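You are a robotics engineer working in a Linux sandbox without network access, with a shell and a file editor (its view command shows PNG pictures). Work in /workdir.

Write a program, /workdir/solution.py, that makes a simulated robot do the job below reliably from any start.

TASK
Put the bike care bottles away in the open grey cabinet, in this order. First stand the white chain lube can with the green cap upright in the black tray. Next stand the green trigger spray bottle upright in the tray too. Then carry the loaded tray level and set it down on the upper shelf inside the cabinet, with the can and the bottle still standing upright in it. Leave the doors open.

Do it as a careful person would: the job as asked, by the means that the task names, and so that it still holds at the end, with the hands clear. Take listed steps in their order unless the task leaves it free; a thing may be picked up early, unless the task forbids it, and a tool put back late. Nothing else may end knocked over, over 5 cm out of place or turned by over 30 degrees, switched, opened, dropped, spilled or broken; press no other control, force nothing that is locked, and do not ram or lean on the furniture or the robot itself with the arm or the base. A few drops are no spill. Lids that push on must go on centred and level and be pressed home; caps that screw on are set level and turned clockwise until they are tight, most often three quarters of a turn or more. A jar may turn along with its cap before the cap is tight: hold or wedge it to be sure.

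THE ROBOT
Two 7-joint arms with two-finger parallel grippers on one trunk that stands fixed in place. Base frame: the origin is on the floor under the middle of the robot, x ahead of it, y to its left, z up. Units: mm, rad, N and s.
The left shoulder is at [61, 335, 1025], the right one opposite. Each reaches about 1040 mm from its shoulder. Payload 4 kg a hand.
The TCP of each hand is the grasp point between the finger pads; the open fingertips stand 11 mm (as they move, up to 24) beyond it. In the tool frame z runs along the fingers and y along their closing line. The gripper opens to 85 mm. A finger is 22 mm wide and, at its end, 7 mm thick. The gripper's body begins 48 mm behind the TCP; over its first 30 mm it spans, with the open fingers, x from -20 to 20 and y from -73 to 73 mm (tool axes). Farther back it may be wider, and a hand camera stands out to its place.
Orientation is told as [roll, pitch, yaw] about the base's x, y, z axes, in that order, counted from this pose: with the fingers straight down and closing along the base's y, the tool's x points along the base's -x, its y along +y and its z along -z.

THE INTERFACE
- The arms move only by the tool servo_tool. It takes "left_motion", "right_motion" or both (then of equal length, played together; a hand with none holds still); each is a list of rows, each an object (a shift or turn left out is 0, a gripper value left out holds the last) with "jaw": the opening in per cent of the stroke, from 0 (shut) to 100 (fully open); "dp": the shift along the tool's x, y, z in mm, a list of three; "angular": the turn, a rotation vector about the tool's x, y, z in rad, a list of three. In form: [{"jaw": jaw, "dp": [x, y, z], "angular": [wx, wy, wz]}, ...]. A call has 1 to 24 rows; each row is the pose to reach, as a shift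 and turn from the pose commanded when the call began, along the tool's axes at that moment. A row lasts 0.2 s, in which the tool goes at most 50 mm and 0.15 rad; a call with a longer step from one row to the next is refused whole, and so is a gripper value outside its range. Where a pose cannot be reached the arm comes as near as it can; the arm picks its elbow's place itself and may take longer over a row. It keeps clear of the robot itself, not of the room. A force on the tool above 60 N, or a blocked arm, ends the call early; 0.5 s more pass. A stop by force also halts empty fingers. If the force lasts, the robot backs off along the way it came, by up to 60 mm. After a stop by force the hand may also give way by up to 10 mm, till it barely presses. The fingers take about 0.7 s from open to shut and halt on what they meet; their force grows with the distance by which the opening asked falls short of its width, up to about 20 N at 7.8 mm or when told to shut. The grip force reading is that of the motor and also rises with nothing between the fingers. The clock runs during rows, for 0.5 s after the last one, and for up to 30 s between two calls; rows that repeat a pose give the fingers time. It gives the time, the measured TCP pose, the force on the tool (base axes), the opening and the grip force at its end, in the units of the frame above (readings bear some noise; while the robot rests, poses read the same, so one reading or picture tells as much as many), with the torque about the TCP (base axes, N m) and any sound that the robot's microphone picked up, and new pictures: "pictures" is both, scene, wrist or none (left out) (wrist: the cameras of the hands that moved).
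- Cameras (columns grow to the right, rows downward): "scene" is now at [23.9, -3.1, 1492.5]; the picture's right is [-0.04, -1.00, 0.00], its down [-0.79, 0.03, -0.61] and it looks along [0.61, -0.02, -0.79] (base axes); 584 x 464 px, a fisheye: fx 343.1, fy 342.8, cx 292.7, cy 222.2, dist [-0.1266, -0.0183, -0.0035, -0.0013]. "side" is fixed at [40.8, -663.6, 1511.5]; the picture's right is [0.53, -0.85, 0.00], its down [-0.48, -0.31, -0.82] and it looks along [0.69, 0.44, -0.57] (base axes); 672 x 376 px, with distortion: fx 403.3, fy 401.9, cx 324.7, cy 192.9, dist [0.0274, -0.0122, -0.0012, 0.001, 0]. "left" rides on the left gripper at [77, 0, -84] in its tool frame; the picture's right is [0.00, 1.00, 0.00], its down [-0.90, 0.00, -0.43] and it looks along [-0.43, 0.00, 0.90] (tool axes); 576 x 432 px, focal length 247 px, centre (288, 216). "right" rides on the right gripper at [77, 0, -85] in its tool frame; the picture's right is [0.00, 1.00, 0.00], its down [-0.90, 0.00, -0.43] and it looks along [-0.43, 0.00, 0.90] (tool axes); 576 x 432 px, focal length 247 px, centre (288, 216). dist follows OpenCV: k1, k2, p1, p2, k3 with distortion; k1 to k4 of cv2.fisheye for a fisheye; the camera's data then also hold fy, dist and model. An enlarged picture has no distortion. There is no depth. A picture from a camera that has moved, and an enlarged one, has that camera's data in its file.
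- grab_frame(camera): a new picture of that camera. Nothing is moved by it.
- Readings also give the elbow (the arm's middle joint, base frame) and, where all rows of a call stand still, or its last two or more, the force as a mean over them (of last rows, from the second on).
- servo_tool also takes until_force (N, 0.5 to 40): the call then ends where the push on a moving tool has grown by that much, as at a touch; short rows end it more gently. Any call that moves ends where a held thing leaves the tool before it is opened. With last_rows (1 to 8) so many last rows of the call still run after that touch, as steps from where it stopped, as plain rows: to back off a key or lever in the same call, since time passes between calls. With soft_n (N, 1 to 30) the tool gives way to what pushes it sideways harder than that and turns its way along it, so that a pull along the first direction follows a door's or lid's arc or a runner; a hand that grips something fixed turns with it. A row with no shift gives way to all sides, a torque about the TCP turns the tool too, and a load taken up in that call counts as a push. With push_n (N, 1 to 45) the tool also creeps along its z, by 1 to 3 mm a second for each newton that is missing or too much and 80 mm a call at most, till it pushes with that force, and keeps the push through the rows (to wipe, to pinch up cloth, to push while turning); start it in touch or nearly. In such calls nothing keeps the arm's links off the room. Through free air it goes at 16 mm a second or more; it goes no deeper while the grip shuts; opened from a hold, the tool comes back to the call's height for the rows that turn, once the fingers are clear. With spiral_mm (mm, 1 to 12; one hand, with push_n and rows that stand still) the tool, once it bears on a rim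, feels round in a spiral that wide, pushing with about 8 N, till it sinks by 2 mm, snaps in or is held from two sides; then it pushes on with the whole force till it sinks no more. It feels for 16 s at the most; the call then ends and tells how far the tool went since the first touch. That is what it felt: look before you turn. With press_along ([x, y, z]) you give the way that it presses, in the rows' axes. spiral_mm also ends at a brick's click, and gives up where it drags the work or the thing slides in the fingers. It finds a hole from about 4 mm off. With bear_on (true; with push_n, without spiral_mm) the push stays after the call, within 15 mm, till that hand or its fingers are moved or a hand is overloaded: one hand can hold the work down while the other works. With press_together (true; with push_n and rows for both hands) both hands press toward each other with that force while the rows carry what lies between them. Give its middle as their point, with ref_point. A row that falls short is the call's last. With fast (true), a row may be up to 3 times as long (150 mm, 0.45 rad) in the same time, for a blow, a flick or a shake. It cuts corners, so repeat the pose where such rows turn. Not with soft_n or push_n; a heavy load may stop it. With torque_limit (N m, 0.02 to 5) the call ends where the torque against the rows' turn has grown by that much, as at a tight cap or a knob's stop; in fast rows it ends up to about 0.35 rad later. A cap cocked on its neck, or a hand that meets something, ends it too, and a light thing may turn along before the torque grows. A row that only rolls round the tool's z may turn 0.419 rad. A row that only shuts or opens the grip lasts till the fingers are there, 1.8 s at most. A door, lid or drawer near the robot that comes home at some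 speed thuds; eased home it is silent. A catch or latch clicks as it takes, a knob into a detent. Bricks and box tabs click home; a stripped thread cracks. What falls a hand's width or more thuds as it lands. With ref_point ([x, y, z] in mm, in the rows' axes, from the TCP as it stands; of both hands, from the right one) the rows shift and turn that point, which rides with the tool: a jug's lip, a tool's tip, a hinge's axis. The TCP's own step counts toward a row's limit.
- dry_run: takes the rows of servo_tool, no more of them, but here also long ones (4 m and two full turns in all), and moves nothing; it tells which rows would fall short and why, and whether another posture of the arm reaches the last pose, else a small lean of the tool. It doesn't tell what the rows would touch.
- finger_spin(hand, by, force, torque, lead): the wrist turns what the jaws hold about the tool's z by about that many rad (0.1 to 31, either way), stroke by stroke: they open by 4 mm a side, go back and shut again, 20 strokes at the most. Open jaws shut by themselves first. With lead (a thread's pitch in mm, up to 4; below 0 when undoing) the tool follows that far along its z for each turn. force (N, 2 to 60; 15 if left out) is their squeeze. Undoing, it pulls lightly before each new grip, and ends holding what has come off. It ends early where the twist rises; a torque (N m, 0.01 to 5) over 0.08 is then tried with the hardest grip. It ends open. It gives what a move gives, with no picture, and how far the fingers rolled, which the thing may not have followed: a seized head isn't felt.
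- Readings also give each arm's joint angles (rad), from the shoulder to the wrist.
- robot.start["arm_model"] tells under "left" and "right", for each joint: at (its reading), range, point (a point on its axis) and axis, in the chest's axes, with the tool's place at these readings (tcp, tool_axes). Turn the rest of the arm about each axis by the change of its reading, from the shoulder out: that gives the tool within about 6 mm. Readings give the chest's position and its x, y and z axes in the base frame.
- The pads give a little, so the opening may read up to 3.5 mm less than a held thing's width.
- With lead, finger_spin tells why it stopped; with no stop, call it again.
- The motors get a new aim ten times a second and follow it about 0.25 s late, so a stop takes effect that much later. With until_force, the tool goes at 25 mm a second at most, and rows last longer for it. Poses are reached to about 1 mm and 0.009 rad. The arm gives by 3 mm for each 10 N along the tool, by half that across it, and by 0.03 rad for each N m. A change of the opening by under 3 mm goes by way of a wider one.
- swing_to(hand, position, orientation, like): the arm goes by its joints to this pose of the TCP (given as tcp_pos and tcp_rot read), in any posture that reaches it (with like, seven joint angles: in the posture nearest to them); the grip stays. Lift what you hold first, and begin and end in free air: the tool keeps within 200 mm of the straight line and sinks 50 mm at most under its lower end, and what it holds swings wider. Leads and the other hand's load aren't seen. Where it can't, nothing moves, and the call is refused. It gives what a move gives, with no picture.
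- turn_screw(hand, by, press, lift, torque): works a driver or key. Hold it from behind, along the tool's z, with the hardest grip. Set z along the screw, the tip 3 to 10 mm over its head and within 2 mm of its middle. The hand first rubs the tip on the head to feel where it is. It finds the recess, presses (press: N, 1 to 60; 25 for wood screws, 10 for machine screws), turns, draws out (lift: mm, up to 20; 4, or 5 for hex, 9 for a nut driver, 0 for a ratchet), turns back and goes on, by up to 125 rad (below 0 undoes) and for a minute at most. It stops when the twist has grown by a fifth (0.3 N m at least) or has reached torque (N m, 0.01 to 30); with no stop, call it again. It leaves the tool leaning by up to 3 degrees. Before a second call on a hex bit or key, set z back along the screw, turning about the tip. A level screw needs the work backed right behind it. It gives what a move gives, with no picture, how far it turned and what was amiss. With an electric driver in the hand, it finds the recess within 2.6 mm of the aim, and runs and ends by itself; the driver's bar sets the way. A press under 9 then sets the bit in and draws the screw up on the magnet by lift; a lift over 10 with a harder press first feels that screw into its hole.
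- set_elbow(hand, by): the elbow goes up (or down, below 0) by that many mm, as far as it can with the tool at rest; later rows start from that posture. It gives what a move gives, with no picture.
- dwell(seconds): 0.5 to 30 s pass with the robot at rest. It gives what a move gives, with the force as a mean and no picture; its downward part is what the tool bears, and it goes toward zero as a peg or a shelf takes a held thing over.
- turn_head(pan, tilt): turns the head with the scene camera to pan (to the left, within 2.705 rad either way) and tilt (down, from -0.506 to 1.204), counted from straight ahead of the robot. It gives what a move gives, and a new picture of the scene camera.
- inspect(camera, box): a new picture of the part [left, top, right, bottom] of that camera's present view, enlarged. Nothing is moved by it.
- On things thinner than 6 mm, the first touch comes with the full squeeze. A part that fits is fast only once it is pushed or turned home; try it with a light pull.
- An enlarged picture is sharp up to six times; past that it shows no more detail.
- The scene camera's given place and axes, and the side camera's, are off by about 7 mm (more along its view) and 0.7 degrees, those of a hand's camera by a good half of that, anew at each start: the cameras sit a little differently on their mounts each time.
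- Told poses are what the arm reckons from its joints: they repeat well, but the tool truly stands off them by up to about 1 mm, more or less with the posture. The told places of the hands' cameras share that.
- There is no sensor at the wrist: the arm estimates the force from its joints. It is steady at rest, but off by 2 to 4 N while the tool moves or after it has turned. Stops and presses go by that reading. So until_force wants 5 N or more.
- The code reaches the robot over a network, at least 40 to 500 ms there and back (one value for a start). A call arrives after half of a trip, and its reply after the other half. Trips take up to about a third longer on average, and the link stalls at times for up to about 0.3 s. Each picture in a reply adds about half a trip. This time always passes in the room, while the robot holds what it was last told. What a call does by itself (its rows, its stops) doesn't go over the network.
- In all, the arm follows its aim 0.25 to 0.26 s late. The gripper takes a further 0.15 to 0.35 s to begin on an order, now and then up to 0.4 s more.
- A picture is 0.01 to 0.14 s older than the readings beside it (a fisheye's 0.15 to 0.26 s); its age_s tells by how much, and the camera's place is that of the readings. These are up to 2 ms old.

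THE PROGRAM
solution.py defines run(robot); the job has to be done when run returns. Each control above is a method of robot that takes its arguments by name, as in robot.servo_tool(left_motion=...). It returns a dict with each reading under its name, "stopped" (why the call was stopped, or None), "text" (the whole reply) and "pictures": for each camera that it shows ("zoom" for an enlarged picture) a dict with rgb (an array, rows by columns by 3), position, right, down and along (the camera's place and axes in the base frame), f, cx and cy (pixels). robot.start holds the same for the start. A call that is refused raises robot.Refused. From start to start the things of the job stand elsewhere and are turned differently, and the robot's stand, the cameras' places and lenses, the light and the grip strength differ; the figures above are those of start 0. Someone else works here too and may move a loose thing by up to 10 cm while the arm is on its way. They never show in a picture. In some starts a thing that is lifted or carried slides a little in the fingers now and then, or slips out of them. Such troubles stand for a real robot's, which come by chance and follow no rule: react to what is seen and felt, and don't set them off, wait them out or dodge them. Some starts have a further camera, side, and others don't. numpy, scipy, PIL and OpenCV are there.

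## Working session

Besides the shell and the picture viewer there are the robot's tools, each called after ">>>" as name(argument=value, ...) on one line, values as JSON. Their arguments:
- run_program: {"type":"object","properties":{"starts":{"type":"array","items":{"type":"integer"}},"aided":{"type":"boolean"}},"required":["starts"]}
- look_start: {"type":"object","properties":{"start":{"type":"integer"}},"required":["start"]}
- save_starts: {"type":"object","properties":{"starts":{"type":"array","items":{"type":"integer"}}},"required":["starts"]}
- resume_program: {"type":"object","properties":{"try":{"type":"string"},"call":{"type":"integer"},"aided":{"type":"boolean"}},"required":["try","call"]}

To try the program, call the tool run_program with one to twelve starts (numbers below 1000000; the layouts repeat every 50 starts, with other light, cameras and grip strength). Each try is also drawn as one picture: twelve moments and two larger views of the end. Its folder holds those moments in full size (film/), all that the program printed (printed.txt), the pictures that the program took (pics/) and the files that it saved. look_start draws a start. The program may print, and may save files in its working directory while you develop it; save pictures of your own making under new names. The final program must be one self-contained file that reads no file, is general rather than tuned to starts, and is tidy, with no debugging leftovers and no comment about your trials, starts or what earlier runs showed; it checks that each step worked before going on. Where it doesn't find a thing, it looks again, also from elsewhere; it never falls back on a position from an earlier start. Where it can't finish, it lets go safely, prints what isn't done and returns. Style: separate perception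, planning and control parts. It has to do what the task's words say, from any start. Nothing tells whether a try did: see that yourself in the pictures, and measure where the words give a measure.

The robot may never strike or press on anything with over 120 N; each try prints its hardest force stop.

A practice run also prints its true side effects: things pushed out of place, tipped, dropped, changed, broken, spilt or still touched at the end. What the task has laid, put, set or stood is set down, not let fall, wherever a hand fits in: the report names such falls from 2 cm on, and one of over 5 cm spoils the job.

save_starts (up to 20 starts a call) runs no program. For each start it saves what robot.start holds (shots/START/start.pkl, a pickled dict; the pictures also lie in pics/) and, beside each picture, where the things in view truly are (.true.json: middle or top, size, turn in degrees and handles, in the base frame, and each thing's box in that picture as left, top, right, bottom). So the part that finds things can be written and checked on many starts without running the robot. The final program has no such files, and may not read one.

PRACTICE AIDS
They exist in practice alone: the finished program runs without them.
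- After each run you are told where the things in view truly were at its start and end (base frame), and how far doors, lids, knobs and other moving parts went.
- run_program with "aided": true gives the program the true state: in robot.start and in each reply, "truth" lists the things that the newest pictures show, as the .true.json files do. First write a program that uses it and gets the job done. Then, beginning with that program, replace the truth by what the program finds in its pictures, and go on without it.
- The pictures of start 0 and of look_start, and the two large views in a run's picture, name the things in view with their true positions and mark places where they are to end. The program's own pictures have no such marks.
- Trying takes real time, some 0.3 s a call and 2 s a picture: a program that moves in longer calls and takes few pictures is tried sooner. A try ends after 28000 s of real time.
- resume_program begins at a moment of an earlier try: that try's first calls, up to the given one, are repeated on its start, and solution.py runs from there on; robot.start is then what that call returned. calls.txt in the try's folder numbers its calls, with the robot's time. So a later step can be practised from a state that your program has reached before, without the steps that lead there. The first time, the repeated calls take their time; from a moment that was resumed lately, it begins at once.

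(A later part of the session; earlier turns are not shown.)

```bash
cd /workdir && cat src/d_control.py src/e_job.py dev/truthsight.py dev/tr.py dev/base.py
```

```text
# ======================================================================================
# Control
# ======================================================================================

BRISK, STEADY, GENTLE, CREEP = 40.0, 24.0, 12.0, 2.5        # mm in one row of the servo
TURN_PER_MM, MAX_ROWS = 0.0035, 24
TOUCH_FORCE = 6.0


def eased(count):
    """Fractions of a move for this many rows, which begin and end slowly."""
    row = np.arange(count)
    speed = np.minimum(np.minimum(row + 1, count - row) / 3, 1)
    return np.cumsum(speed) / speed.sum()


class Driver:
    """Moves the robot and keeps its latest readings."""

    def __init__(self, robot):
        self.robot = robot
        self.readings = dict(robot.start)
        self.arms = {side: Arm(robot.start, side) for side in SIDES}

    def call(self, control, **arguments):
        reply = getattr(self.robot, control)(**arguments)
        self.readings.update(reply)
        return reply

    def pose(self, side):
        rotation = Rotation.from_euler("xyz", self.readings[f"{side}_tcp_rot"]).as_matrix()
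        return from_parts(self.readings[f"{side}_tcp_pos"], rotation @ TOOL_DOWN)

    def joints(self, side):
        return np.array(self.readings[f"{side}_joint angles"])

    def opening(self, side):
        return float(np.clip(self.readings[f"{side}_grip_width"], 0, STROKE))

    def loads(self, sides):
        """The downward force on each of these hands, at rest."""
        self.call("dwell", seconds=0.6)
        return np.array([-self.readings[f"{side}_contact_force"][2] for side in sides])

    def set_jaws(self, openings):
        """Open or shut the hands; an opening of 0 grips with the full force."""
        self.call("servo_tool", **{f"{side}_motion": [{"jaw": min(100 * opening / STROKE, 100.0)}]
                                   for side, opening in openings.items()})

    def rows(self, side, poses):
        steps = inverse(self.pose(side)) @ poses
        return [{"dp": move.tolist(), "angular": spin.tolist()}
                for move, spin in zip(origin(steps), rotation_vector(steps))]

    def glide(self, paths, pace, until_force=None):
        """Servo the hands together through their tool poses. Tells whether a force stopped them."""
        poses = np.stack([[self.pose(side), *path] for side, path in paths.items()], 1)
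        distance, spin = gap(poses[:-1], poses[1:])
        marks = np.append(0, np.cumsum(np.maximum(distance, spin / TURN_PER_MM).max(1) / pace + 1e-6))
        calls = int(np.ceil(marks[-1] / (MAX_ROWS - 2)))
        share = marks[-1] / calls
        guard = {"until_force": until_force} if until_force else {}
        for done in range(calls):
            places = np.interp((done + eased(int(np.ceil(share)) + 2)) * share, marks, np.arange(len(marks)))
            pieces = np.minimum(places.astype(int), len(marks) - 2)
            stops = np.array([between(poses[i], poses[i + 1], place - i) for i, place in zip(pieces, places)])
            motions = {f"{side}_motion": self.rows(side, stops[:, k]) for k, side in enumerate(paths)}
            stopped = self.call("servo_tool", **motions, **guard)["stopped"]
            if stopped and until_force:
                return True
            missed = max(gap(self.pose(side), stops[-1, k])[0] for k, side in enumerate(paths))
            if stopped or missed > 12:
                raise Setback(f"a move ended {missed:.0f} mm short ({stopped})")
        return False

    def swing(self, side, postures):
        """Go by the joints through these postures, in pieces along which the tool stays near a line."""
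        arm = self.arms[side]
        pending = list(postures)
        while pending:
            start, goal = self.joints(side), pending[0]
            tools = arm.forward(np.linspace(start, goal, 12))[0]
            bow = origin(tools) - np.linspace(origin(tools[0]), origin(tools[-1]), 12)
            if length(bow).max() < 70 and bow[:, 2].min() > -20 and self.swing_once(side, tools[-1], goal):
                pending.pop(0)
            elif length(goal - start) > 0.3 and len(pending) < 12:
                pending.insert(0, (start + goal) / 2)
            else:
                raise Setback("the arm finds no way to swing")

    def swing_once(self, side, tool, joints):
        orientation = Rotation.from_matrix(tool[:3, :3] @ TOOL_DOWN).as_euler("xyz")
        try:
            reply = self.call("swing_to", hand=side, position=origin(tool).tolist(),
                              orientation=orientation.tolist(), like=joints.tolist())
        except self.robot.Refused:
            return False
        if reply["stopped"] or length(self.joints(side) - joints) > 0.5:
            raise Setback(f"a swing went astray ({reply['stopped']})")
        return True
# ======================================================================================
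# The job
# ======================================================================================

MAX_STEPS, MAX_TRIES = 14, 6
TEST_LIFT = 28.0
HELD_WIDTH = {"can": (58, 71), "bottle": (42, 76), "tray": (1.2, 15)}
HIGHEST_HOLD = {"can": 116.0, "bottle": 98.0, "tray": 43.0}     # the TCP's height on a thing that has slid


class Job:
    """Looks, takes the next step that is due, and looks again, until all is done."""

    def __init__(self, robot):
        self.driver = Driver(robot)
        self.sight = Sight(self.driver)
        self.things = self.sight.things
        self.place = None               # where the tray is to be loaded
        self.parked, self.holding = set(), set()
        self.setbacks = 0

    def planner(self):
        return Planner(self.driver.arms, {side: self.driver.joints(side) for side in SIDES},
                       {side: self.driver.opening(side) for side in SIDES},
                       dict(self.things), self.sight.clutter, self.setbacks)

    # ---- how things stand

    def in_tray(self, name):
        """Whether a thing stands upright on the tray's floor."""
        if name not in self.things or "tray" not in self.things:
            return False
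        local = inverse(self.things["tray"]) @ self.things[name]
        return tilt_of(local) < 9 * DEG and (np.abs(origin(local) - [0, 0, TRAY_FLOOR]) < [66, 54, 12]).all()

    def seated(self, name):
        """Whether it also leaves room there for the other thing and for the hands."""
        local = inverse(self.things["tray"]) @ self.things[name]
        x, y, _ = origin(local)
        if name == "can":
            return self.in_tray(name) and x > CAN_SEAT - 9 and abs(y) < 20
        return self.in_tray(name) and x < -20 and abs(y) < 7.5 and abs(wrapped(yaw_of(local), np.pi)) < 20 * DEG

    def shelved(self):
        if "tray" not in self.things:
            return False
        x, y, z = origin(inverse(self.things["cabinet"]) @ self.things["tray"])
        return x > SHELF_FRONT + 60 and abs(y) < SHELF_HALF and abs(z - SHELF_Z) < 15

    def undone(self):
        steps = [(self.in_tray("can"), "the can does not stand in the tray"),
                 (self.in_tray("bottle"), "the bottle does not stand in the tray"),
                 (self.shelved(), "the tray is not on the shelf")]
        return [words for done, words in steps if not done]

    # ---- the steps

    def do(self):
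        self.sight.find_cabinet()
        for _ in range(MAX_STEPS):
            try:
                self.survey()
                self.next_step()
            except Setback as setback:
                print(f"Setback: {setback}.")
                self.setbacks += 1
                self.let_go()
            if self.shelved():
                return self.withdraw()
        raise Failure("too many steps went wrong")

    def next_step(self):
        tray_empty = not (self.in_tray("can") or self.in_tray("bottle"))
        if tray_empty and not self.tray_in_place():
            self.place = self.planner().loading_place()
            if self.place is None:
                raise Failure("there is no place at which the tray can be loaded")
            if not self.tray_in_place():
                return self.move("tray", lambda: either_way(self.place))
        for name in ("can", "bottle"):
            if not self.seated(name):
                return self.move(name, lambda: self.planner().seats(name))
        self.carry_tray()

    def tray_in_place(self):
        if self.place is None:
            return False
        step = inverse(self.place) @ self.things["tray"]
        return length(origin(step)) < 14 and abs(wrapped(yaw_of(step), np.pi)) < 6 * DEG

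    def survey(self):
        """Take the hands out of the way and find every thing, from other places if need be."""
        for attempt, rise in enumerate((0.0, 130.0, -70.0)):
            for side in SIDES:
                self.park(side, rise)
            self.sight.aim_head(attempt)
            missing = self.sight.look(SIDES)
            if not missing:
                return self.sight.find_clutter()
            self.parked.clear()
        raise Failure(f"the {' and the '.join(missing)} cannot be found")

    def park(self, side, rise=0.0):
        if side in self.parked:
            return
        self.step_back(side)
        self.driver.set_jaws({side: STROKE})
        way = self.planner().way_to_lookout(side, rise)
        if way is None:
            raise Setback(f"the {side} hand has no clear way back")
        self.driver.swing(side, way)
        self.parked.add(side)

    def step_back(self, side):
        clear = self.planner().retreat(side)
        if clear is not None and gap(self.driver.pose(side), clear)[0] > 10:
            self.driver.glide({side: [clear]}, STEADY)

    def travel(self, pick, opening):
        """Swing a hand to its pick's standoff. False if something has been moved meanwhile."""
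        side, before = pick.side, dict(self.things)
        self.parked.discard(side)
        if abs(self.driver.opening(side) - opening) > 3:
            self.driver.set_jaws({side: opening})
        way = self.planner().transit(side, pick.joints)
        if way is None:
            raise Setback(f"the {side} hand has no clear way there")
        for leg in self.planner().legs(side, way):
            self.driver.swing(side, leg)
            self.sight.look([side])
            if any(shifted(before[name], self.things[name]) for name in WEIGHT):
                print("Something has been moved; planning anew.")
                return False
        return True

    # ---- one thing in one hand

    def move(self, name, goals):
        """Pick a thing up and stand it at one of the poses that goals() gives."""
        plan = self.planner().transfer(name, goals())
        if not plan:
            raise Setback(f"no grip is found by which to move the {name}")
        pick, grips = plan[0], GRIPS[name]
        if not self.travel(pick, grips.opening):
            return
        self.driver.glide({pick.side: [backed(self.things[name] @ pick.grip, grips.standoff)]}, STEADY)
        hold = self.take(name, pick)
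        for _ in range(MAX_TRIES):
            hold = self.bring(name, pick.side, hold, goals)
            hold, standing = self.lower(name, pick.side, hold)
            if standing:
                return self.release({pick.side: grips})
        raise Setback(f"the {name} does not come to stand")

    def take(self, name, pick):
        """Grip a thing and lift it a little; returns the tool's pose in the thing's frame."""
        side, driver = pick.side, self.driver
        for _ in range(MAX_TRIES):
            driver.glide({side: [self.things[name] @ pick.grip]}, GENTLE)
            self.grip(name, [side])
            hold = inverse(self.things[name]) @ driver.pose(side)
            driver.glide({side: [raised(driver.pose(side), min(TEST_LIFT, LIFT[name]))]}, GENTLE)
            hold = self.seen_hold(name, side, hold)
            if origin(hold)[2] < origin(pick.grip)[2] + 10 and self.holds(name, side):
                return hold
            print(f"The {name} slid in the fingers; gripping it again.")
            self.touch_down([side], self.things[name][2, 3] - TOP_Z)
            self.open_hands({side: GRIPS[name].opening})
            self.sight.look([side])
        raise Setback(f"the {name} keeps sliding in the fingers")

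    def grip(self, name, sides):
        self.driver.set_jaws(dict.fromkeys(sides, 0.0))
        if not all(self.holds(name, side) for side in sides):
            raise Setback(f"the fingers missed the {name}")
        self.holding.update(sides)

    def holds(self, name, side):
        narrowest, widest = HELD_WIDTH[name]
        return narrowest < self.driver.opening(side) < widest

    def seen_hold(self, name, side, hold):
        """The hold as the cameras now see it."""
        self.things[name] = self.driver.pose(side) @ inverse(hold)
        if name in self.sight.look([side], held=[name]):
            raise Setback(f"the {name} is not seen in the hand")
        return inverse(self.things[name]) @ self.driver.pose(side)

    def bring(self, name, side, hold, goals):
        """Take the held thing to above its goal, checking the hold before the tray's rim and at the end."""
        for _ in range(MAX_TRIES):
            route = self.planner().onward(side, name, hold, goals())
            if not route:
                raise Setback(f"there is no way on with the {name}")
            distance, spin = gap(self.things[name], route.poses[-2])
            if distance < 2.5 and spin < 2.5 * DEG:
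                return hold
            path = self.planner().up_to_rim(name, sampled(route.poses[:-1], 15.0))
            self.driver.glide({side: path @ hold}, STEADY)
            hold = self.seen_hold(name, side, hold)
            above_goal = length(origin(self.things[name]) - origin(route.poses[-1]))[None][0] < LIFT[name] + 5
            if origin(hold)[2] > HIGHEST_HOLD[name] or not self.holds(name, side):
                if above_goal:
                    return hold
                raise Setback(f"the {name} is slipping out of the fingers")
        return hold

    def lower(self, name, side, hold):
        """Lower the held thing till it touches; returns the hold, and whether the thing stands."""
        ground = TOP_Z + (TRAY_FLOOR if name != "tray" else 0.0)
        self.touch_down([side], self.things[name][2, 3] - ground)
        hold = self.seen_hold(name, side, hold)
        return hold, self.things[name][2, 3] < ground + 7 and tilt_of(self.things[name]) < 8 * DEG

    def touch_down(self, sides, expected):
        """Lower these hands till the load bears, which is expected after so many mm."""
        goals = {side: [raised(self.driver.pose(side), -max(expected, 0) - 12)] for side in sides}
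        return self.driver.glide(goals, CREEP, TOUCH_FORCE)

    def open_hands(self, openings):
        self.driver.set_jaws(openings)
        self.holding -= set(openings)

    def release(self, grips):
        self.open_hands({side: grip.opening for side, grip in grips.items()})
        self.driver.glide({side: [backed(self.driver.pose(side), grip.standoff)] for side, grip in grips.items()},
                          GENTLE)

    # ---- the loaded tray in both hands

    def carry_tray(self):
        planner = self.planner()
        grips = {side: carry_grips(side, planner.balance()) for side in SIDES}
        carry = planner.carry(grips, iter(planner.tray_ways(grips)))
        if not carry:
            raise Setback("no way is found for the tray")
        if not all(self.travel(carry.picks[side], TRAY_OPENING) for side in SIDES):
            return
        holds = self.take_tray(carry.picks, grips)
        load = {name: inverse(self.things["tray"]) @ self.things[name] for name in WEIGHT}
        trays = sampled([at_height(self.things["tray"], TOP_Z + CARRY_LIFT), *carry.route.poses[2:-1]])
        self.driver.glide({side: trays @ holds[side] for side in SIDES}, STEADY)
        self.touch_down(SIDES, CARRY_LIFT)
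        self.things.update({name: carry.route.poses[-1] @ local for name, local in load.items()})
        self.release(grips)

    def take_tray(self, picks, grips):
        """Pinch the tray's walls and lift it clear; returns each tool's pose in the tray's frame."""
        driver = self.driver
        driver.glide({side: [backed(self.things["tray"] @ picks[side].grip, grips[side].standoff)] for side in SIDES},
                     STEADY)
        for _ in range(MAX_TRIES):
            before = dict(self.things)
            driver.glide({side: [before["tray"] @ picks[side].grip] for side in SIDES}, GENTLE)
            self.grip("tray", SIDES)
            holds = {side: inverse(before["tray"]) @ driver.pose(side) for side in SIDES}
            driver.glide({side: [raised(driver.pose(side), CARRY_LIFT)] for side in SIDES}, GENTLE)
            self.things.update({name: raised(before[name], CARRY_LIFT) for name in WEIGHT})
            self.sight.look(SIDES, held=WEIGHT)
            height = self.things["tray"][2, 3] - TOP_Z
            if height > CARRY_LIFT - 5 and all(self.holds("tray", side) for side in SIDES):
                return holds
            print("The tray slid in the fingers; gripping it again.")
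            self.touch_down(SIDES, height)
            self.open_hands(dict.fromkeys(SIDES, TRAY_OPENING))
            self.things.update(before)
            self.sight.look(SIDES)
        raise Setback("the tray keeps sliding in the fingers")

    # ---- ending

    def withdraw(self):
        """Check the tray on the shelf, and take both hands out of the cabinet."""
        self.sight.look(SIDES)
        for side in SIDES:
            self.step_back(side)

    def let_go(self):
        """Set down whatever is held where it is, and open the hands."""
        sides = [side for side in SIDES if side in self.holding]
        if sides:
            self.touch_down(sides, LIFT["can"])
        for side in set(SIDES) - self.parked:
            self.open_hands({side: min(self.driver.opening(side) + 30, STROKE)})


def shifted(before, after):
    distance, spin = gap(before, after)
    return distance > 14 or spin > 12 * DEG


def run(robot):
    job = Job(robot)
    try:
        job.do()
    except Failure as failure:
        print(f"Stopping: {failure}.")
    undone = job.undone()
    print(f"Not done: {'; '.join(undone)}." if undone else "The loaded tray stands on the upper shelf.")
RECORD=True
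class Sight:
    def __init__(self,driver):
        self.driver=driver; self.things={}; self.clutter=[]; self.rec=[]; self.aim=None
        self.last=from_truth(driver.robot.start['truth']); call=driver.call; self.shut=set()
        def spy(control,**k):
            r=call(control,**k); now=from_truth(r.get('truth') or [],self.last)
            for n in WEIGHT:
                if n in now and n in self.last and length(origin(now[n])-origin(self.last[n]))>12 and min(driver.opening(s) for s in SIDES)>0 and control=='swing_to':
                    print('  MOVED',n,desc(self.last[n]),desc(now[n]),control,'t',r['t'],'hand dist before',[int(length(p-origin(self.last[n]))) for p in self.hands],'after',[int(length(origin(driver.pose(s))-origin(self.last[n]))) for s in SIDES])
            self.last=now; self.hands=[origin(driver.pose(s)) for s in SIDES]
            return r
        driver.call=spy
    def find_cabinet(self):
        self.things['cabinet']=self.last['cabinet']
    def find_clutter(self):
        C=self.things['cabinet']
        self.clutter=[prism(C@shift(288,-100),(-48,48),(-48,48),(482,510),48),prism(C@shift(240,130),(-58,58),(-70,70),(482,600),58)]
    def aim_head(self,attempt):
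        if self.aim==attempt: return
        self.aim=attempt; m=origin(self.things['cabinet']@shift(200))
        self.wide=self.driver.call('turn_head',pan=float(np.arctan2(m[1],m[0])),tilt=0.8)['pictures']['scene']
    def look(self,sides,held=()):
        d=self.driver; C=self.things['cabinet']; pics={}
        ns=BASE; uv=ns['proj'](self.wide,carried(C,[(x,y,z) for x in(-30,460) for y in(-400,400) for z in(900,1130)]+[(20,0,470)]))
        lo,hi=uv.min(0),uv.max(0); c=(lo+hi)/2; h=(hi-lo).max()/2
        box=[int(c[0]-h),int(max(0,c[1]-h)),int(c[0]+h),int(c[1]+h)]
        tr=[]
        r=d.call('inspect',camera='scene',box=box); pics['scene']=r['pictures']['zoom']; tr+=r.get('truth') or []
        for s in sides: r=d.call('grab_frame',camera=s); pics[s]=r['pictures'][s]; tr+=r.get('truth') or []
        guess=dict(self.things); new=from_truth(tr,self.things); new['cabinet']=C
        if 'can' in guess: new['can']=from_parts(origin(new['can']),turn('z',yaw_of(guess['can']))[:3,:3])
        if 'tray' in guess and held and abs(wrapped(yaw_of(new['tray'])-yaw_of(guess['tray'])))>np.pi/2: new['tray']=new['tray']@turn('z',np.pi)
        for n in held:
            e=origin(guess[n])-origin(new[n])
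            if length(e)>3: print('  slid',n,e)
        self.things.update(new)
        self.rec.append(dict(pics=pics,truth=tr,guess=guess,held=list(held),box=box,wide=self.wide if len(self.rec)==0 else None,readings={k:v for k,v in d.readings.items() if k not in('pictures','text','truth')}))
        pickle.dump(self.rec[-1],open('look%03d.pkl'%len(self.rec),'wb'))
        return []
BASE={}
exec('''
import numpy as np
def proj(p,X):
    X=np.array(X,float).reshape(-1,3)-p['position']; c=X@np.array([p['right'],p['down'],p['along']]).T
    r=np.hypot(c[:,0],c[:,1])+1e-9; t=np.arctan2(r,c[:,2]); k=p['dist']; td=t*(1+k[0]*t**2+k[1]*t**4+k[2]*t**6+k[3]*t**8); n=c[:,:2]*(td/r)[:,None]
    return n*[p['f'],p.get('fy',p['f'])]+[p['cx'],p['cy']]
''',BASE)
import pickle,time,sys,json,glob
np.set_printoptions(precision=2,suppress=True,linewidth=200)
def from_truth(tl,things=None):
    things=dict(things or {})
    for t in tl:
        n=t['name']
        if n=='top garage cabinet shelf': things['cabinet']=placed(*t['top'][:2],0,(t['yaw']+90)*DEG)@shift(-239)
        elif 'foot_top_z' not in t: continue
        elif n=='chain lube can': things['can']=placed(*t['centre'][:2],t['foot_top_z'][0],0)
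        elif n=='gear tray': things['tray']=placed(*t['centre'][:2],t['foot_top_z'][0],wrapped((t['yaw']+90)*DEG,np.pi))
        elif n=='bike cleaner bottle': things['bottle']=placed(*t['centre'][:2],t['foot_top_z'][0],t['yaw']*DEG+np.pi)@shift(-8.5)
    return things
def load(s):
    st=pickle.load(open(f'/workdir/shots/{s}/start.pkl','rb')); th={}
    for f in glob.glob(f'/workdir/shots/{s}/pics/*.true.json'): th=from_truth(json.load(open(f))['things'],th)
    return st,th
def desc(T,C=np.eye(4)):
    T=inverse(C)@T; return '(%.1f %.1f %.1f %.1f)'%(*origin(T),yaw_of(T)/DEG)
import numpy as np, cv2, pickle, time
from scipy.spatial.transform import Rotation as Rot
np.set_printoptions(precision=3,suppress=True,linewidth=200)
R0=np.diag([-1.,1.,-1.])
def rpy2R(r): return Rot.from_euler('xyz',r).as_matrix()@R0
def R2rpy(R): return Rot.from_matrix(R@R0).as_euler('xyz')
def rv(v): return Rot.from_rotvec(v).as_matrix()
def Rx(a): return rv([a,0,0])
def Ry(a): return rv([0,a,0])
def Rz(a): return rv([0,0,a])
def lg(R): return Rot.from_matrix(R).as_rotvec()
class Arm:
    def __init__(s,start,side):
        m=start['arm_model'][side]; C=np.array(start['chest axes']).T; c=np.array(start['chest position'])
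        s.at=np.array(m['at']); s.rng=np.array(m['range'])
        s.P=np.array(m['point'])@C.T+c; s.A=np.array(m['axis'])@C.T; s.A/=np.linalg.norm(s.A,axis=1)[:,None]
        s.p=C@np.array(m['tcp'])+c; s.R=Rot.from_matrix(C@np.array(m['tool_axes']).T).as_matrix()
        s.K=[np.array([[0,-a[2],a[1]],[a[2],0,-a[0]],[-a[1],a[0],0]]) for a in s.A]; s.K2=[k@k for k in s.K]
    def fk(s,q):
        R=np.eye(3); t=np.zeros(3); P=np.empty((7,3)); A=np.empty((7,3))
        for i in range(7):
            P[i]=R@s.P[i]+t; A[i]=R@s.A[i]; d=q[i]-s.at[i]
            R=R@(np.eye(3)+np.sin(d)*s.K[i]+(1-np.cos(d))*s.K2[i]); t=P[i]-R@s.P[i]
        return R@s.p+t,R@s.R,P,A
    def ik(s,p,R,q,it=60):
        q=np.array(q,float)
        for _ in range(it):
            pp,RR,P,A=s.fk(q); e=np.r_[(p-pp)/300,lg(R@RR.T)]
            n=np.linalg.norm(e)
            if n<1e-3: return q
            if n>0.3: e*=0.3/n
            J=np.vstack([np.cross(A,pp-P).T/300,A.T])
            q=np.clip(q+J.T@np.linalg.solve(J@J.T+1e-3*np.eye(6),e),s.rng[:,0],s.rng[:,1])
        return None
class B:
    def __init__(s,robot):
        s.r=robot; s.s=robot.start; s.pics=[]; s.arm={h:Arm(robot.start,h) for h in('left','right')} if 'arm_model' in robot.start else None
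    def up(s,r):
        s.s=r
        if r.get('stopped'): print('STOPPED',r['stopped'])
        return r
    def pose(s,h): return np.array(s.s[h+'_tcp_pos']),rpy2R(s.s[h+'_tcp_rot'])
    def q(s,h): return np.array(s.s[h+'_joint angles'])
    def go(s,step=40,ang=0.12,jaw=None,opts={},**tg):
        st={h:s.pose(h) for h in tg}
        n=max(1,max(int(np.ceil(max(np.linalg.norm(np.array(tg[h][0])-st[h][0])/step,np.linalg.norm(lg(st[h][1].T@tg[h][1]))/ang))) for h in tg))
        for k0 in range(0,n,24):
            kw={}
            for h in tg:
                p0,Rr=s.pose(h); rows=[]
                for k in range(k0+1,min(n,k0+24)+1):
                    p=st[h][0]+(np.array(tg[h][0])-st[h][0])*k/n; R=st[h][1]@rv(lg(st[h][1].T@tg[h][1])*k/n)
                    row={'dp':(Rr.T@(p-p0)).tolist(),'angular':lg(Rr.T@R).tolist()}
                    if jaw is not None: row['jaw']=jaw
                    rows.append(row)
                kw[h+'_motion']=rows
            r=s.up(s.r.servo_tool(**kw,**opts))
            if r.get('stopped'): break
        for h in tg:
            e=np.linalg.norm(s.pose(h)[0]-tg[h][0])
            print(h,'at',s.pose(h)[0],'err %.1f'%e,'q',s.q(h),'el',s.s[h+'_elbow'],'F',s.s[h+'_contact_force'],'T',s.s[h+'_torque'],'w',s.s[h+'_grip_width'],s.s[h+'_finger_force'],'t',s.s['t'])
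        return r
    def jaw(s,**j):
        r=s.up(s.r.servo_tool(**{h+'_motion':[{'jaw':v}] for h,v in j.items()}))
        for h in j: print(h,'jaw',r[h+'_grip_width'],r[h+'_finger_force'],'F',r[h+'_contact_force'])
        return r
    def weigh(s,tag=''):
        r=s.up(s.r.dwell(seconds=1.0))
        for h in('left','right'): print(tag,h,r[h+'_tcp_pos'],r[h+'_tcp_rot'],'F',r[h+'_contact_force'],'T',r[h+'_torque'],'w',r[h+'_grip_width'],r[h+'_finger_force'])
    def pic(s,cam,box=None):
        r=s.r.grab_frame(camera=cam) if box is None else s.r.inspect(camera=cam,box=box)
        p=r['pictures'][cam if box is None else 'zoom']; p['truth']=r.get('truth'); s.pics.append(p)
        pickle.dump(s.pics,open('pics.pkl','wb'))
        return p
def rays(p,uv):
    uv=np.array(uv,float).reshape(-1,1,2); K=np.array([[p['f'],0,p['cx']],[0,p.get('fy',p['f']),p['cy']],[0,0,1]])
    if p.get('model')=='fisheye': n=cv2.fisheye.undistortPoints(uv,K,np.array(p['dist']))
    else: n=cv2.undistortPoints(uv,K,np.array(p.get('dist',[0,0,0,0,0]),float))
    n=n.reshape(-1,2); d=n[:,:1]*p['right']+n[:,1:]*p['down']+p['along']
    return d/np.linalg.norm(d,axis=1)[:,None]
def onz(p,uv,z):
    d=rays(p,uv); o=np.array(p['position']); return o+d*((z-o[2])/d[:,2])[:,None]
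def onx(p,uv,x,i=0):
    d=rays(p,uv); o=np.array(p['position']); return o+d*((x-o[i])/d[:,i])[:,None]
def proj(p,X):
    X=np.array(X,float).reshape(-1,3)-p['position']; c=X@np.array([p['right'],p['down'],p['along']]).T
    if p.get('model')=='fisheye':
        r=np.hypot(c[:,0],c[:,1])+1e-9; t=np.arctan2(r,c[:,2]); k=p['dist']; td=t*(1+k[0]*t**2+k[1]*t**4+k[2]*t**6+k[3]*t**8); n=c[:,:2]*(td/r)[:,None]
    else:
        n=c[:,:2]/c[:,2:]
        if 'dist' in p and p['dist'] is not None:
            k=p['dist']; r2=(n**2).sum(1); x,y=n.T; g=1+k[0]*r2+k[1]*r2**2+k[4]*r2**3
            n=np.c_[x*g+2*k[2]*x*y+k[3]*(r2+2*x*x),y*g+k[2]*(r2+2*y*y)+2*k[3]*x*y]
    return n*[p['f'],p.get('fy',p['f'])]+[p['cx'],p['cy']]
def tool(az,el):
    z=np.array([np.cos(el)*np.cos(az),np.cos(el)*np.sin(az),-np.sin(el)]); x=np.array([np.sin(el)*np.cos(az),np.sin(el)*np.sin(az),np.cos(el)])
    return np.c_[x,np.cross(z,x),z]
def bestq(a,p,R,near=None,n=40):
    rng=np.random.default_rng(0); best=None
    for i in range(n):
        q=a.ik(np.array(p,float),R,rng.uniform(a.rng[:,0],a.rng[:,1])*0.7)
        if q is None: continue
        P=a.fk(q)[2]; m=np.minimum(q-a.rng[:,0],a.rng[:,1]-q).min()
        sc=min(m,0.4)*3+min(P[3,2],1300)/500-(0.15*np.abs(q-near).sum() if near is not None else 0)
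        if best is None or sc>best[0]: best=(sc,q)
    return best[1]
def swing(b,h,p,R,q=None):
    if q is None: q=bestq(b.arm[h],p,R,b.q(h))
    r=b.up(b.r.swing_to(hand=h,position=list(map(float,p)),orientation=R2rpy(R).tolist(),like=list(map(float,q))))
    print('swing',h,b.pose(h)[0],b.q(h),'want',q,'t',r['t'])
def zoom(b,cam,X,half):
    p=b.r.grab_frame(camera=cam)['pictures'][cam] if cam!='scene' else b.scene
    u,v=proj(p,X)[0]
    return b.pic(cam,[int(u-half),int(v-half),int(u+half),int(v+half)])
```

>>> run_program(starts=[1,2], aided=true)

```text
start 1: the program ran to its end; ended at 438 s after 294 calls; force stops 0; side effects: none; picture: runs/013_start1/film.png
truly, at the start (base frame, mm): chain lube can middle [658.0, 191.0, 981.0], turned -57.0 degrees; gear tray top [717.0, -33.0, 903.0], turned 32.0 degrees; bike cleaner bottle middle [761.0, -310.0, 1012.0], turned -58.0 degrees; gear tray middle [717.0, -33.0, 917.0], turned 32.0 degrees; top garage cabinet shelf top [777.0, -120.0, 482.0], turned -90.0 degrees; bike cleaner bottle trigger middle [745.0, -284.0, 1080.0], turned to -0.0 degrees (shut 0.0, open 20.0)
truly, at the end (base frame, mm): chain lube can middle [720.0, -148.0, 567.0], turned -67.0 degrees; gear tray top [674.0, -140.0, 485.0], turned 81.0 degrees; bike cleaner bottle middle [631.0, -132.0, 598.0], turned -10.0 degrees; gear tray middle [674.0, -140.0, 499.0], turned 81.0 degrees; top garage cabinet shelf top [777.0, -120.0, 482.0], turned -90.0 degrees; bike cleaner bottle trigger middle [601.0, -127.0, 666.0], turned to -0.0 degrees (shut 0.0, open 20.0); lid middle [720.0, -148.0, 639.0], turned -67.0 degrees; funnel middle [836.0, 104.0, 544.0], turned -96.0 degrees; masking tape middle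 [826.0, -224.0, 494.0], turned -88.0 degrees; right garage cabinet door middle [369.0, -506.0, 470.0], turned to 105.0 degrees (shut 0.0, open 105.0); left garage cabinet door middle [369.0, 265.0, 470.0], turned to 105.0 degrees (shut 0.0, open 105.0)
truly, parts that move: bike cleaner bottle trigger turns from 0 (shut) to 20 (open) degrees: -0 at the start, -0 to -0 on the way, -0 at the end; left garage cabinet door turns from 0 (shut) to 105 (open) degrees: 105 at the start, 105 to 105 on the way, 105 at the end; right garage cabinet door turns from 0 (shut) to 105 (open) degrees: 105 at the start, 105 to 105 on the way, 105 at the end
Setback: a swing went astray (None).
  slid tray [-4.09 -3.06  0.05]
Setback: a move ended 27 mm short (stopped in row 5 (left hand): the arm was blocked; the commanded pose is now the measured one).
Setback: a move ended 27 mm short (stopped in row 5 (left hand): the arm was blocked; the commanded pose is now the measured one).
Setback: a move ended 27 mm short (stopped in row 5 (left hand): the arm was blocked; the commanded pose is now the measured one).
Setback: a move ended 28 mm short (stopped in row 5 (left hand): the arm was blocked; the commanded pose is now the measured one).
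Setback: a move ended 28 mm short (stopped in row 5 (left hand): the arm was blocked; the commanded pose is now the measured one).
The loaded tray stands on the upper shelf.

start 2: the program ran to its end; ended at 314 s after 175 calls; force stops 0; side effects: none; picture: runs/013_start2/film.png
truly, at the start (base frame, mm): chain lube can middle [662.0, 133.0, 981.0], turned -67.0 degrees; gear tray top [855.0, 58.0, 903.0], turned -110.0 degrees; bike cleaner bottle middle [640.0, -201.0, 1012.0], turned -23.0 degrees; gear tray middle [855.0, 58.0, 917.0], turned -110.0 degrees; top garage cabinet shelf top [777.0, -120.0, 482.0], turned -90.0 degrees; bike cleaner bottle trigger middle [612.0, -189.0, 1080.0], turned to -0.0 degrees (shut 0.0, open 20.0); lid middle [662.0, 133.0, 1053.0], turned -67.0 degrees
truly, at the end (base frame, mm): chain lube can middle [726.0, -148.0, 567.0], turned -62.0 degrees; gear tray top [679.0, -140.0, 485.0], turned -98.0 degrees; bike cleaner bottle middle [634.0, -133.0, 598.0], turned -8.0 degrees; gear tray middle [679.0, -140.0, 499.0], turned -98.0 degrees; top garage cabinet shelf top [777.0, -120.0, 482.0], turned -90.0 degrees; bike cleaner bottle trigger middle [604.0, -128.0, 666.0], turned to -0.0 degrees (shut 0.0, open 20.0); lid middle [726.0, -148.0, 639.0], turned -62.0 degrees; funnel middle [870.0, -7.0, 544.0], turned -96.0 degrees; right garage cabinet door middle [369.0, -506.0, 470.0], turned to 105.0 degrees (shut 0.0, open 105.0); masking tape middle [826.0, -224.0, 494.0], turned -88.0 degrees; left garage cabinet door middle [369.0, 265.0, 470.0], turned to 105.0 degrees (shut 0.0, open 105.0)
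truly, parts that move: bike cleaner bottle trigger turns from 0 (shut) to 20 (open) degrees: -0 at the start, -0 to -0 on the way, -0 at the end; top tool cabinet drawer slides from 0 (shut) to 375 (open) mm: 0 at the start, 0 to 0 on the way, 0 at the end; second tool cabinet drawer slides from 0 (shut) to 375 (open) mm: 0 at the start, 0 to 0 on the way, 0 at the end; left garage cabinet door turns from 0 (shut) to 105 (open) degrees: 105 at the start, 105 to 105 on the way, 105 at the end; right garage cabinet door turns from 0 (shut) to 105 (open) degrees: 105 at the start, 105 to 105 on the way, 105 at the end
  slid tray [-1.46 -4.21  0.53]
  slid can [ 1.64 -0.69  4.2 ]
  slid can [ 0. -3.  6.]
  slid bottle [-0.04 -2.14  6.  ]
  slid tray [ 0. -2.  6.]
The tray slid in the fingers; gripping it again.
The loaded tray stands on the upper shelf.
```

View /workdir/runs/013_start1/film.png

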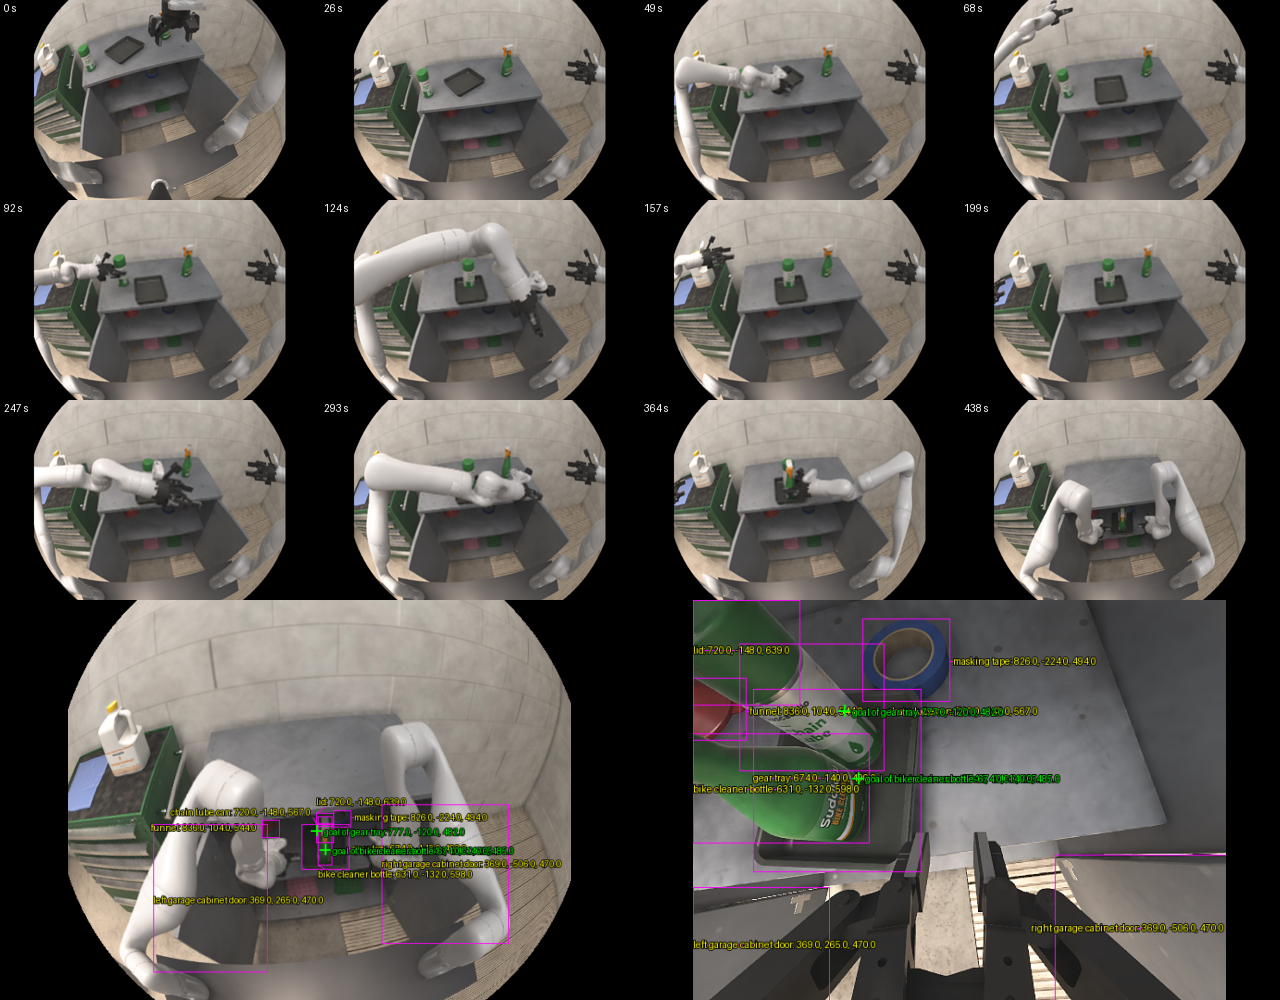

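```bash
cd /workdir && ls runs/013_start1 | head -80 | tr '\n' ' '; cut -c1-170 runs/013_start1/calls.txt | sed -n 1,140p
```

```text
calls.txt film film.png look001.pkl look002.pkl look003.pkl look004.pkl look005.pkl look006.pkl look007.pkl look008.pkl look009.pkl look010.pkl look011.pkl look012.pkl look013.pkl look014.pkl look015.pkl look016.pkl look017.pkl look018.pkl look019.pkl look020.pkl look021.pkl look022.pkl look023.pkl look024.pkl look025.pkl look026.pkl look027.pkl look028.pkl look029.pkl look030.pkl look031.pkl look032.pkl look033.pkl look034.pkl look035.pkl look036.pkl look037.pkl look038.pkl look039.pkl look040.pkl look041.pkl look042.pkl look043.pkl look044.pkl look045.pkl look046.pkl look047.pkl look048.pkl look049.pkl look050.pkl look051.pkl look052.pkl pics printed.txt solution.py 1 0.8 s servo_tool
2 7.6 s swing_to
3 11.3 s swing_to
4 15.1 s swing_to
5 16.0 s servo_tool
6 19.0 s swing_to
7 19.9 s servo_tool
8 20.8 s servo_tool
9 25.0 s swing_to
10 26.2 s turn_head
11 26.4 s inspect
12 26.7 s grab_frame
13 26.9 s grab_frame
14 31.8 s servo_tool
15 34.7 s swing_to
16 36.7 s swing_to
17 36.8 s inspect
18 37.0 s grab_frame
19 39.1 s swing_to
20 39.3 s inspect
21 39.4 s grab_frame
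22 41.5 s swing_to
23 41.6 s inspect
24 41.8 s grab_frame
25 43.1 s servo_tool
26 45.5 s servo_tool
27 47.1 s servo_tool
28 48.6 s servo_tool
29 48.7 s inspect
30 48.9 s grab_frame
31 52.6 s servo_tool
32 52.8 s inspect
33 53.0 s grab_frame
34 55.8 s servo_tool
35 55.9 s inspect
36 56.1 s grab_frame
37 57.4 s servo_tool
38 59.8 s servo_tool
39 61.5 s servo_tool
40 63.1 s servo_tool
41 65.8 s swing_to
42 68.4 s swing_to
43 71.7 s swing_to
44 75.0 s swing_to
45 75.1 s inspect
46 75.3 s grab_frame
47 75.5 s grab_frame
48 78.1 s swing_to
49 78.2 s inspect
50 78.4 s grab_frame
51 80.2 s swing_to
52 80.3 s inspect
53 80.5 s grab_frame
54 82.2 s swing_to
55 82.3 s inspect
56 82.5 s grab_frame
57 83.8 s servo_tool
58 86.4 s servo_tool
59 88.2 s servo_tool
60 89.8 s servo_tool
61 89.9 s inspect
62 90.1 s grab_frame
63 92.5 s servo_tool
64 92.6 s inspect
65 92.8 s grab_frame
66 95.3 s servo_tool
67 95.4 s inspect
68 95.6 s grab_frame
69 99.5 s servo_tool
70 103.0 s servo_tool
71 103.1 s inspect
72 103.3 s grab_frame
73 104.6 s servo_tool
74 107.2 s servo_tool
75 108.9 s servo_tool
76 109.7 s servo_tool
77 112.4 s swing_to
78 115.0 s swing_to
79 115.1 s inspect
80 115.3 s grab_frame
81 115.5 s grab_frame
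82 120.0 s swing_to
83 123.8 s swing_to
84 127.4 s swing_to
85 127.5 s inspect
86 127.9 s grab_frame
87 130.1 s swing_to
88 130.2 s inspect
89 130.5 s grab_frame
90 132.7 s swing_to
91 132.8 s inspect
92 133.0 s grab_frame
93 134.3 s servo_tool
94 137.1 s servo_tool
95 139.1 s servo_tool
96 141.2 s servo_tool
97 143.1 s servo_tool
98 144.5 s servo_tool
99 147.4 s servo_tool
100 148.2 s servo_tool
101 150.0 s swing_to
102 151.5 s swing_to
103 153.8 s swing_to
104 156.6 s swing_to
105 159.3 s swing_to
106 159.4 s inspect
107 159.6 s grab_frame
108 159.9 s grab_frame
109 163.7 s swing_to
110 167.1 s swing_to
111 168.9 s swing_to
112 169.1 s inspect
113 169.4 s grab_frame
114 170.7 s swing_to
115 170.9 s inspect
116 171.1 s grab_frame
117 172.8 s swing_to
118 172.9 s inspect
119 173.1 s grab_frame
120 174.4 s servo_tool
121 177.3 s servo_tool
122 179.2 s servo_tool
123 181.3 s servo_tool
124 183.2 s servo_tool
125 184.6 s servo_tool
126 186.9 s servo_tool
127 187.7 s servo_tool
128 190.0 s swing_to
129 192.3 s swing_to
130 195.7 s swing_to
131 199.0 s swing_to
132 199.1 s inspect
133 199.4 s grab_frame
134 199.6 s grab_frame
135 202.8 s swing_to
136 205.5 s swing_to
137 207.5 s swing_to
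138 207.6 s inspect
139 207.8 s grab_frame
140 209.8 s swing_to
```

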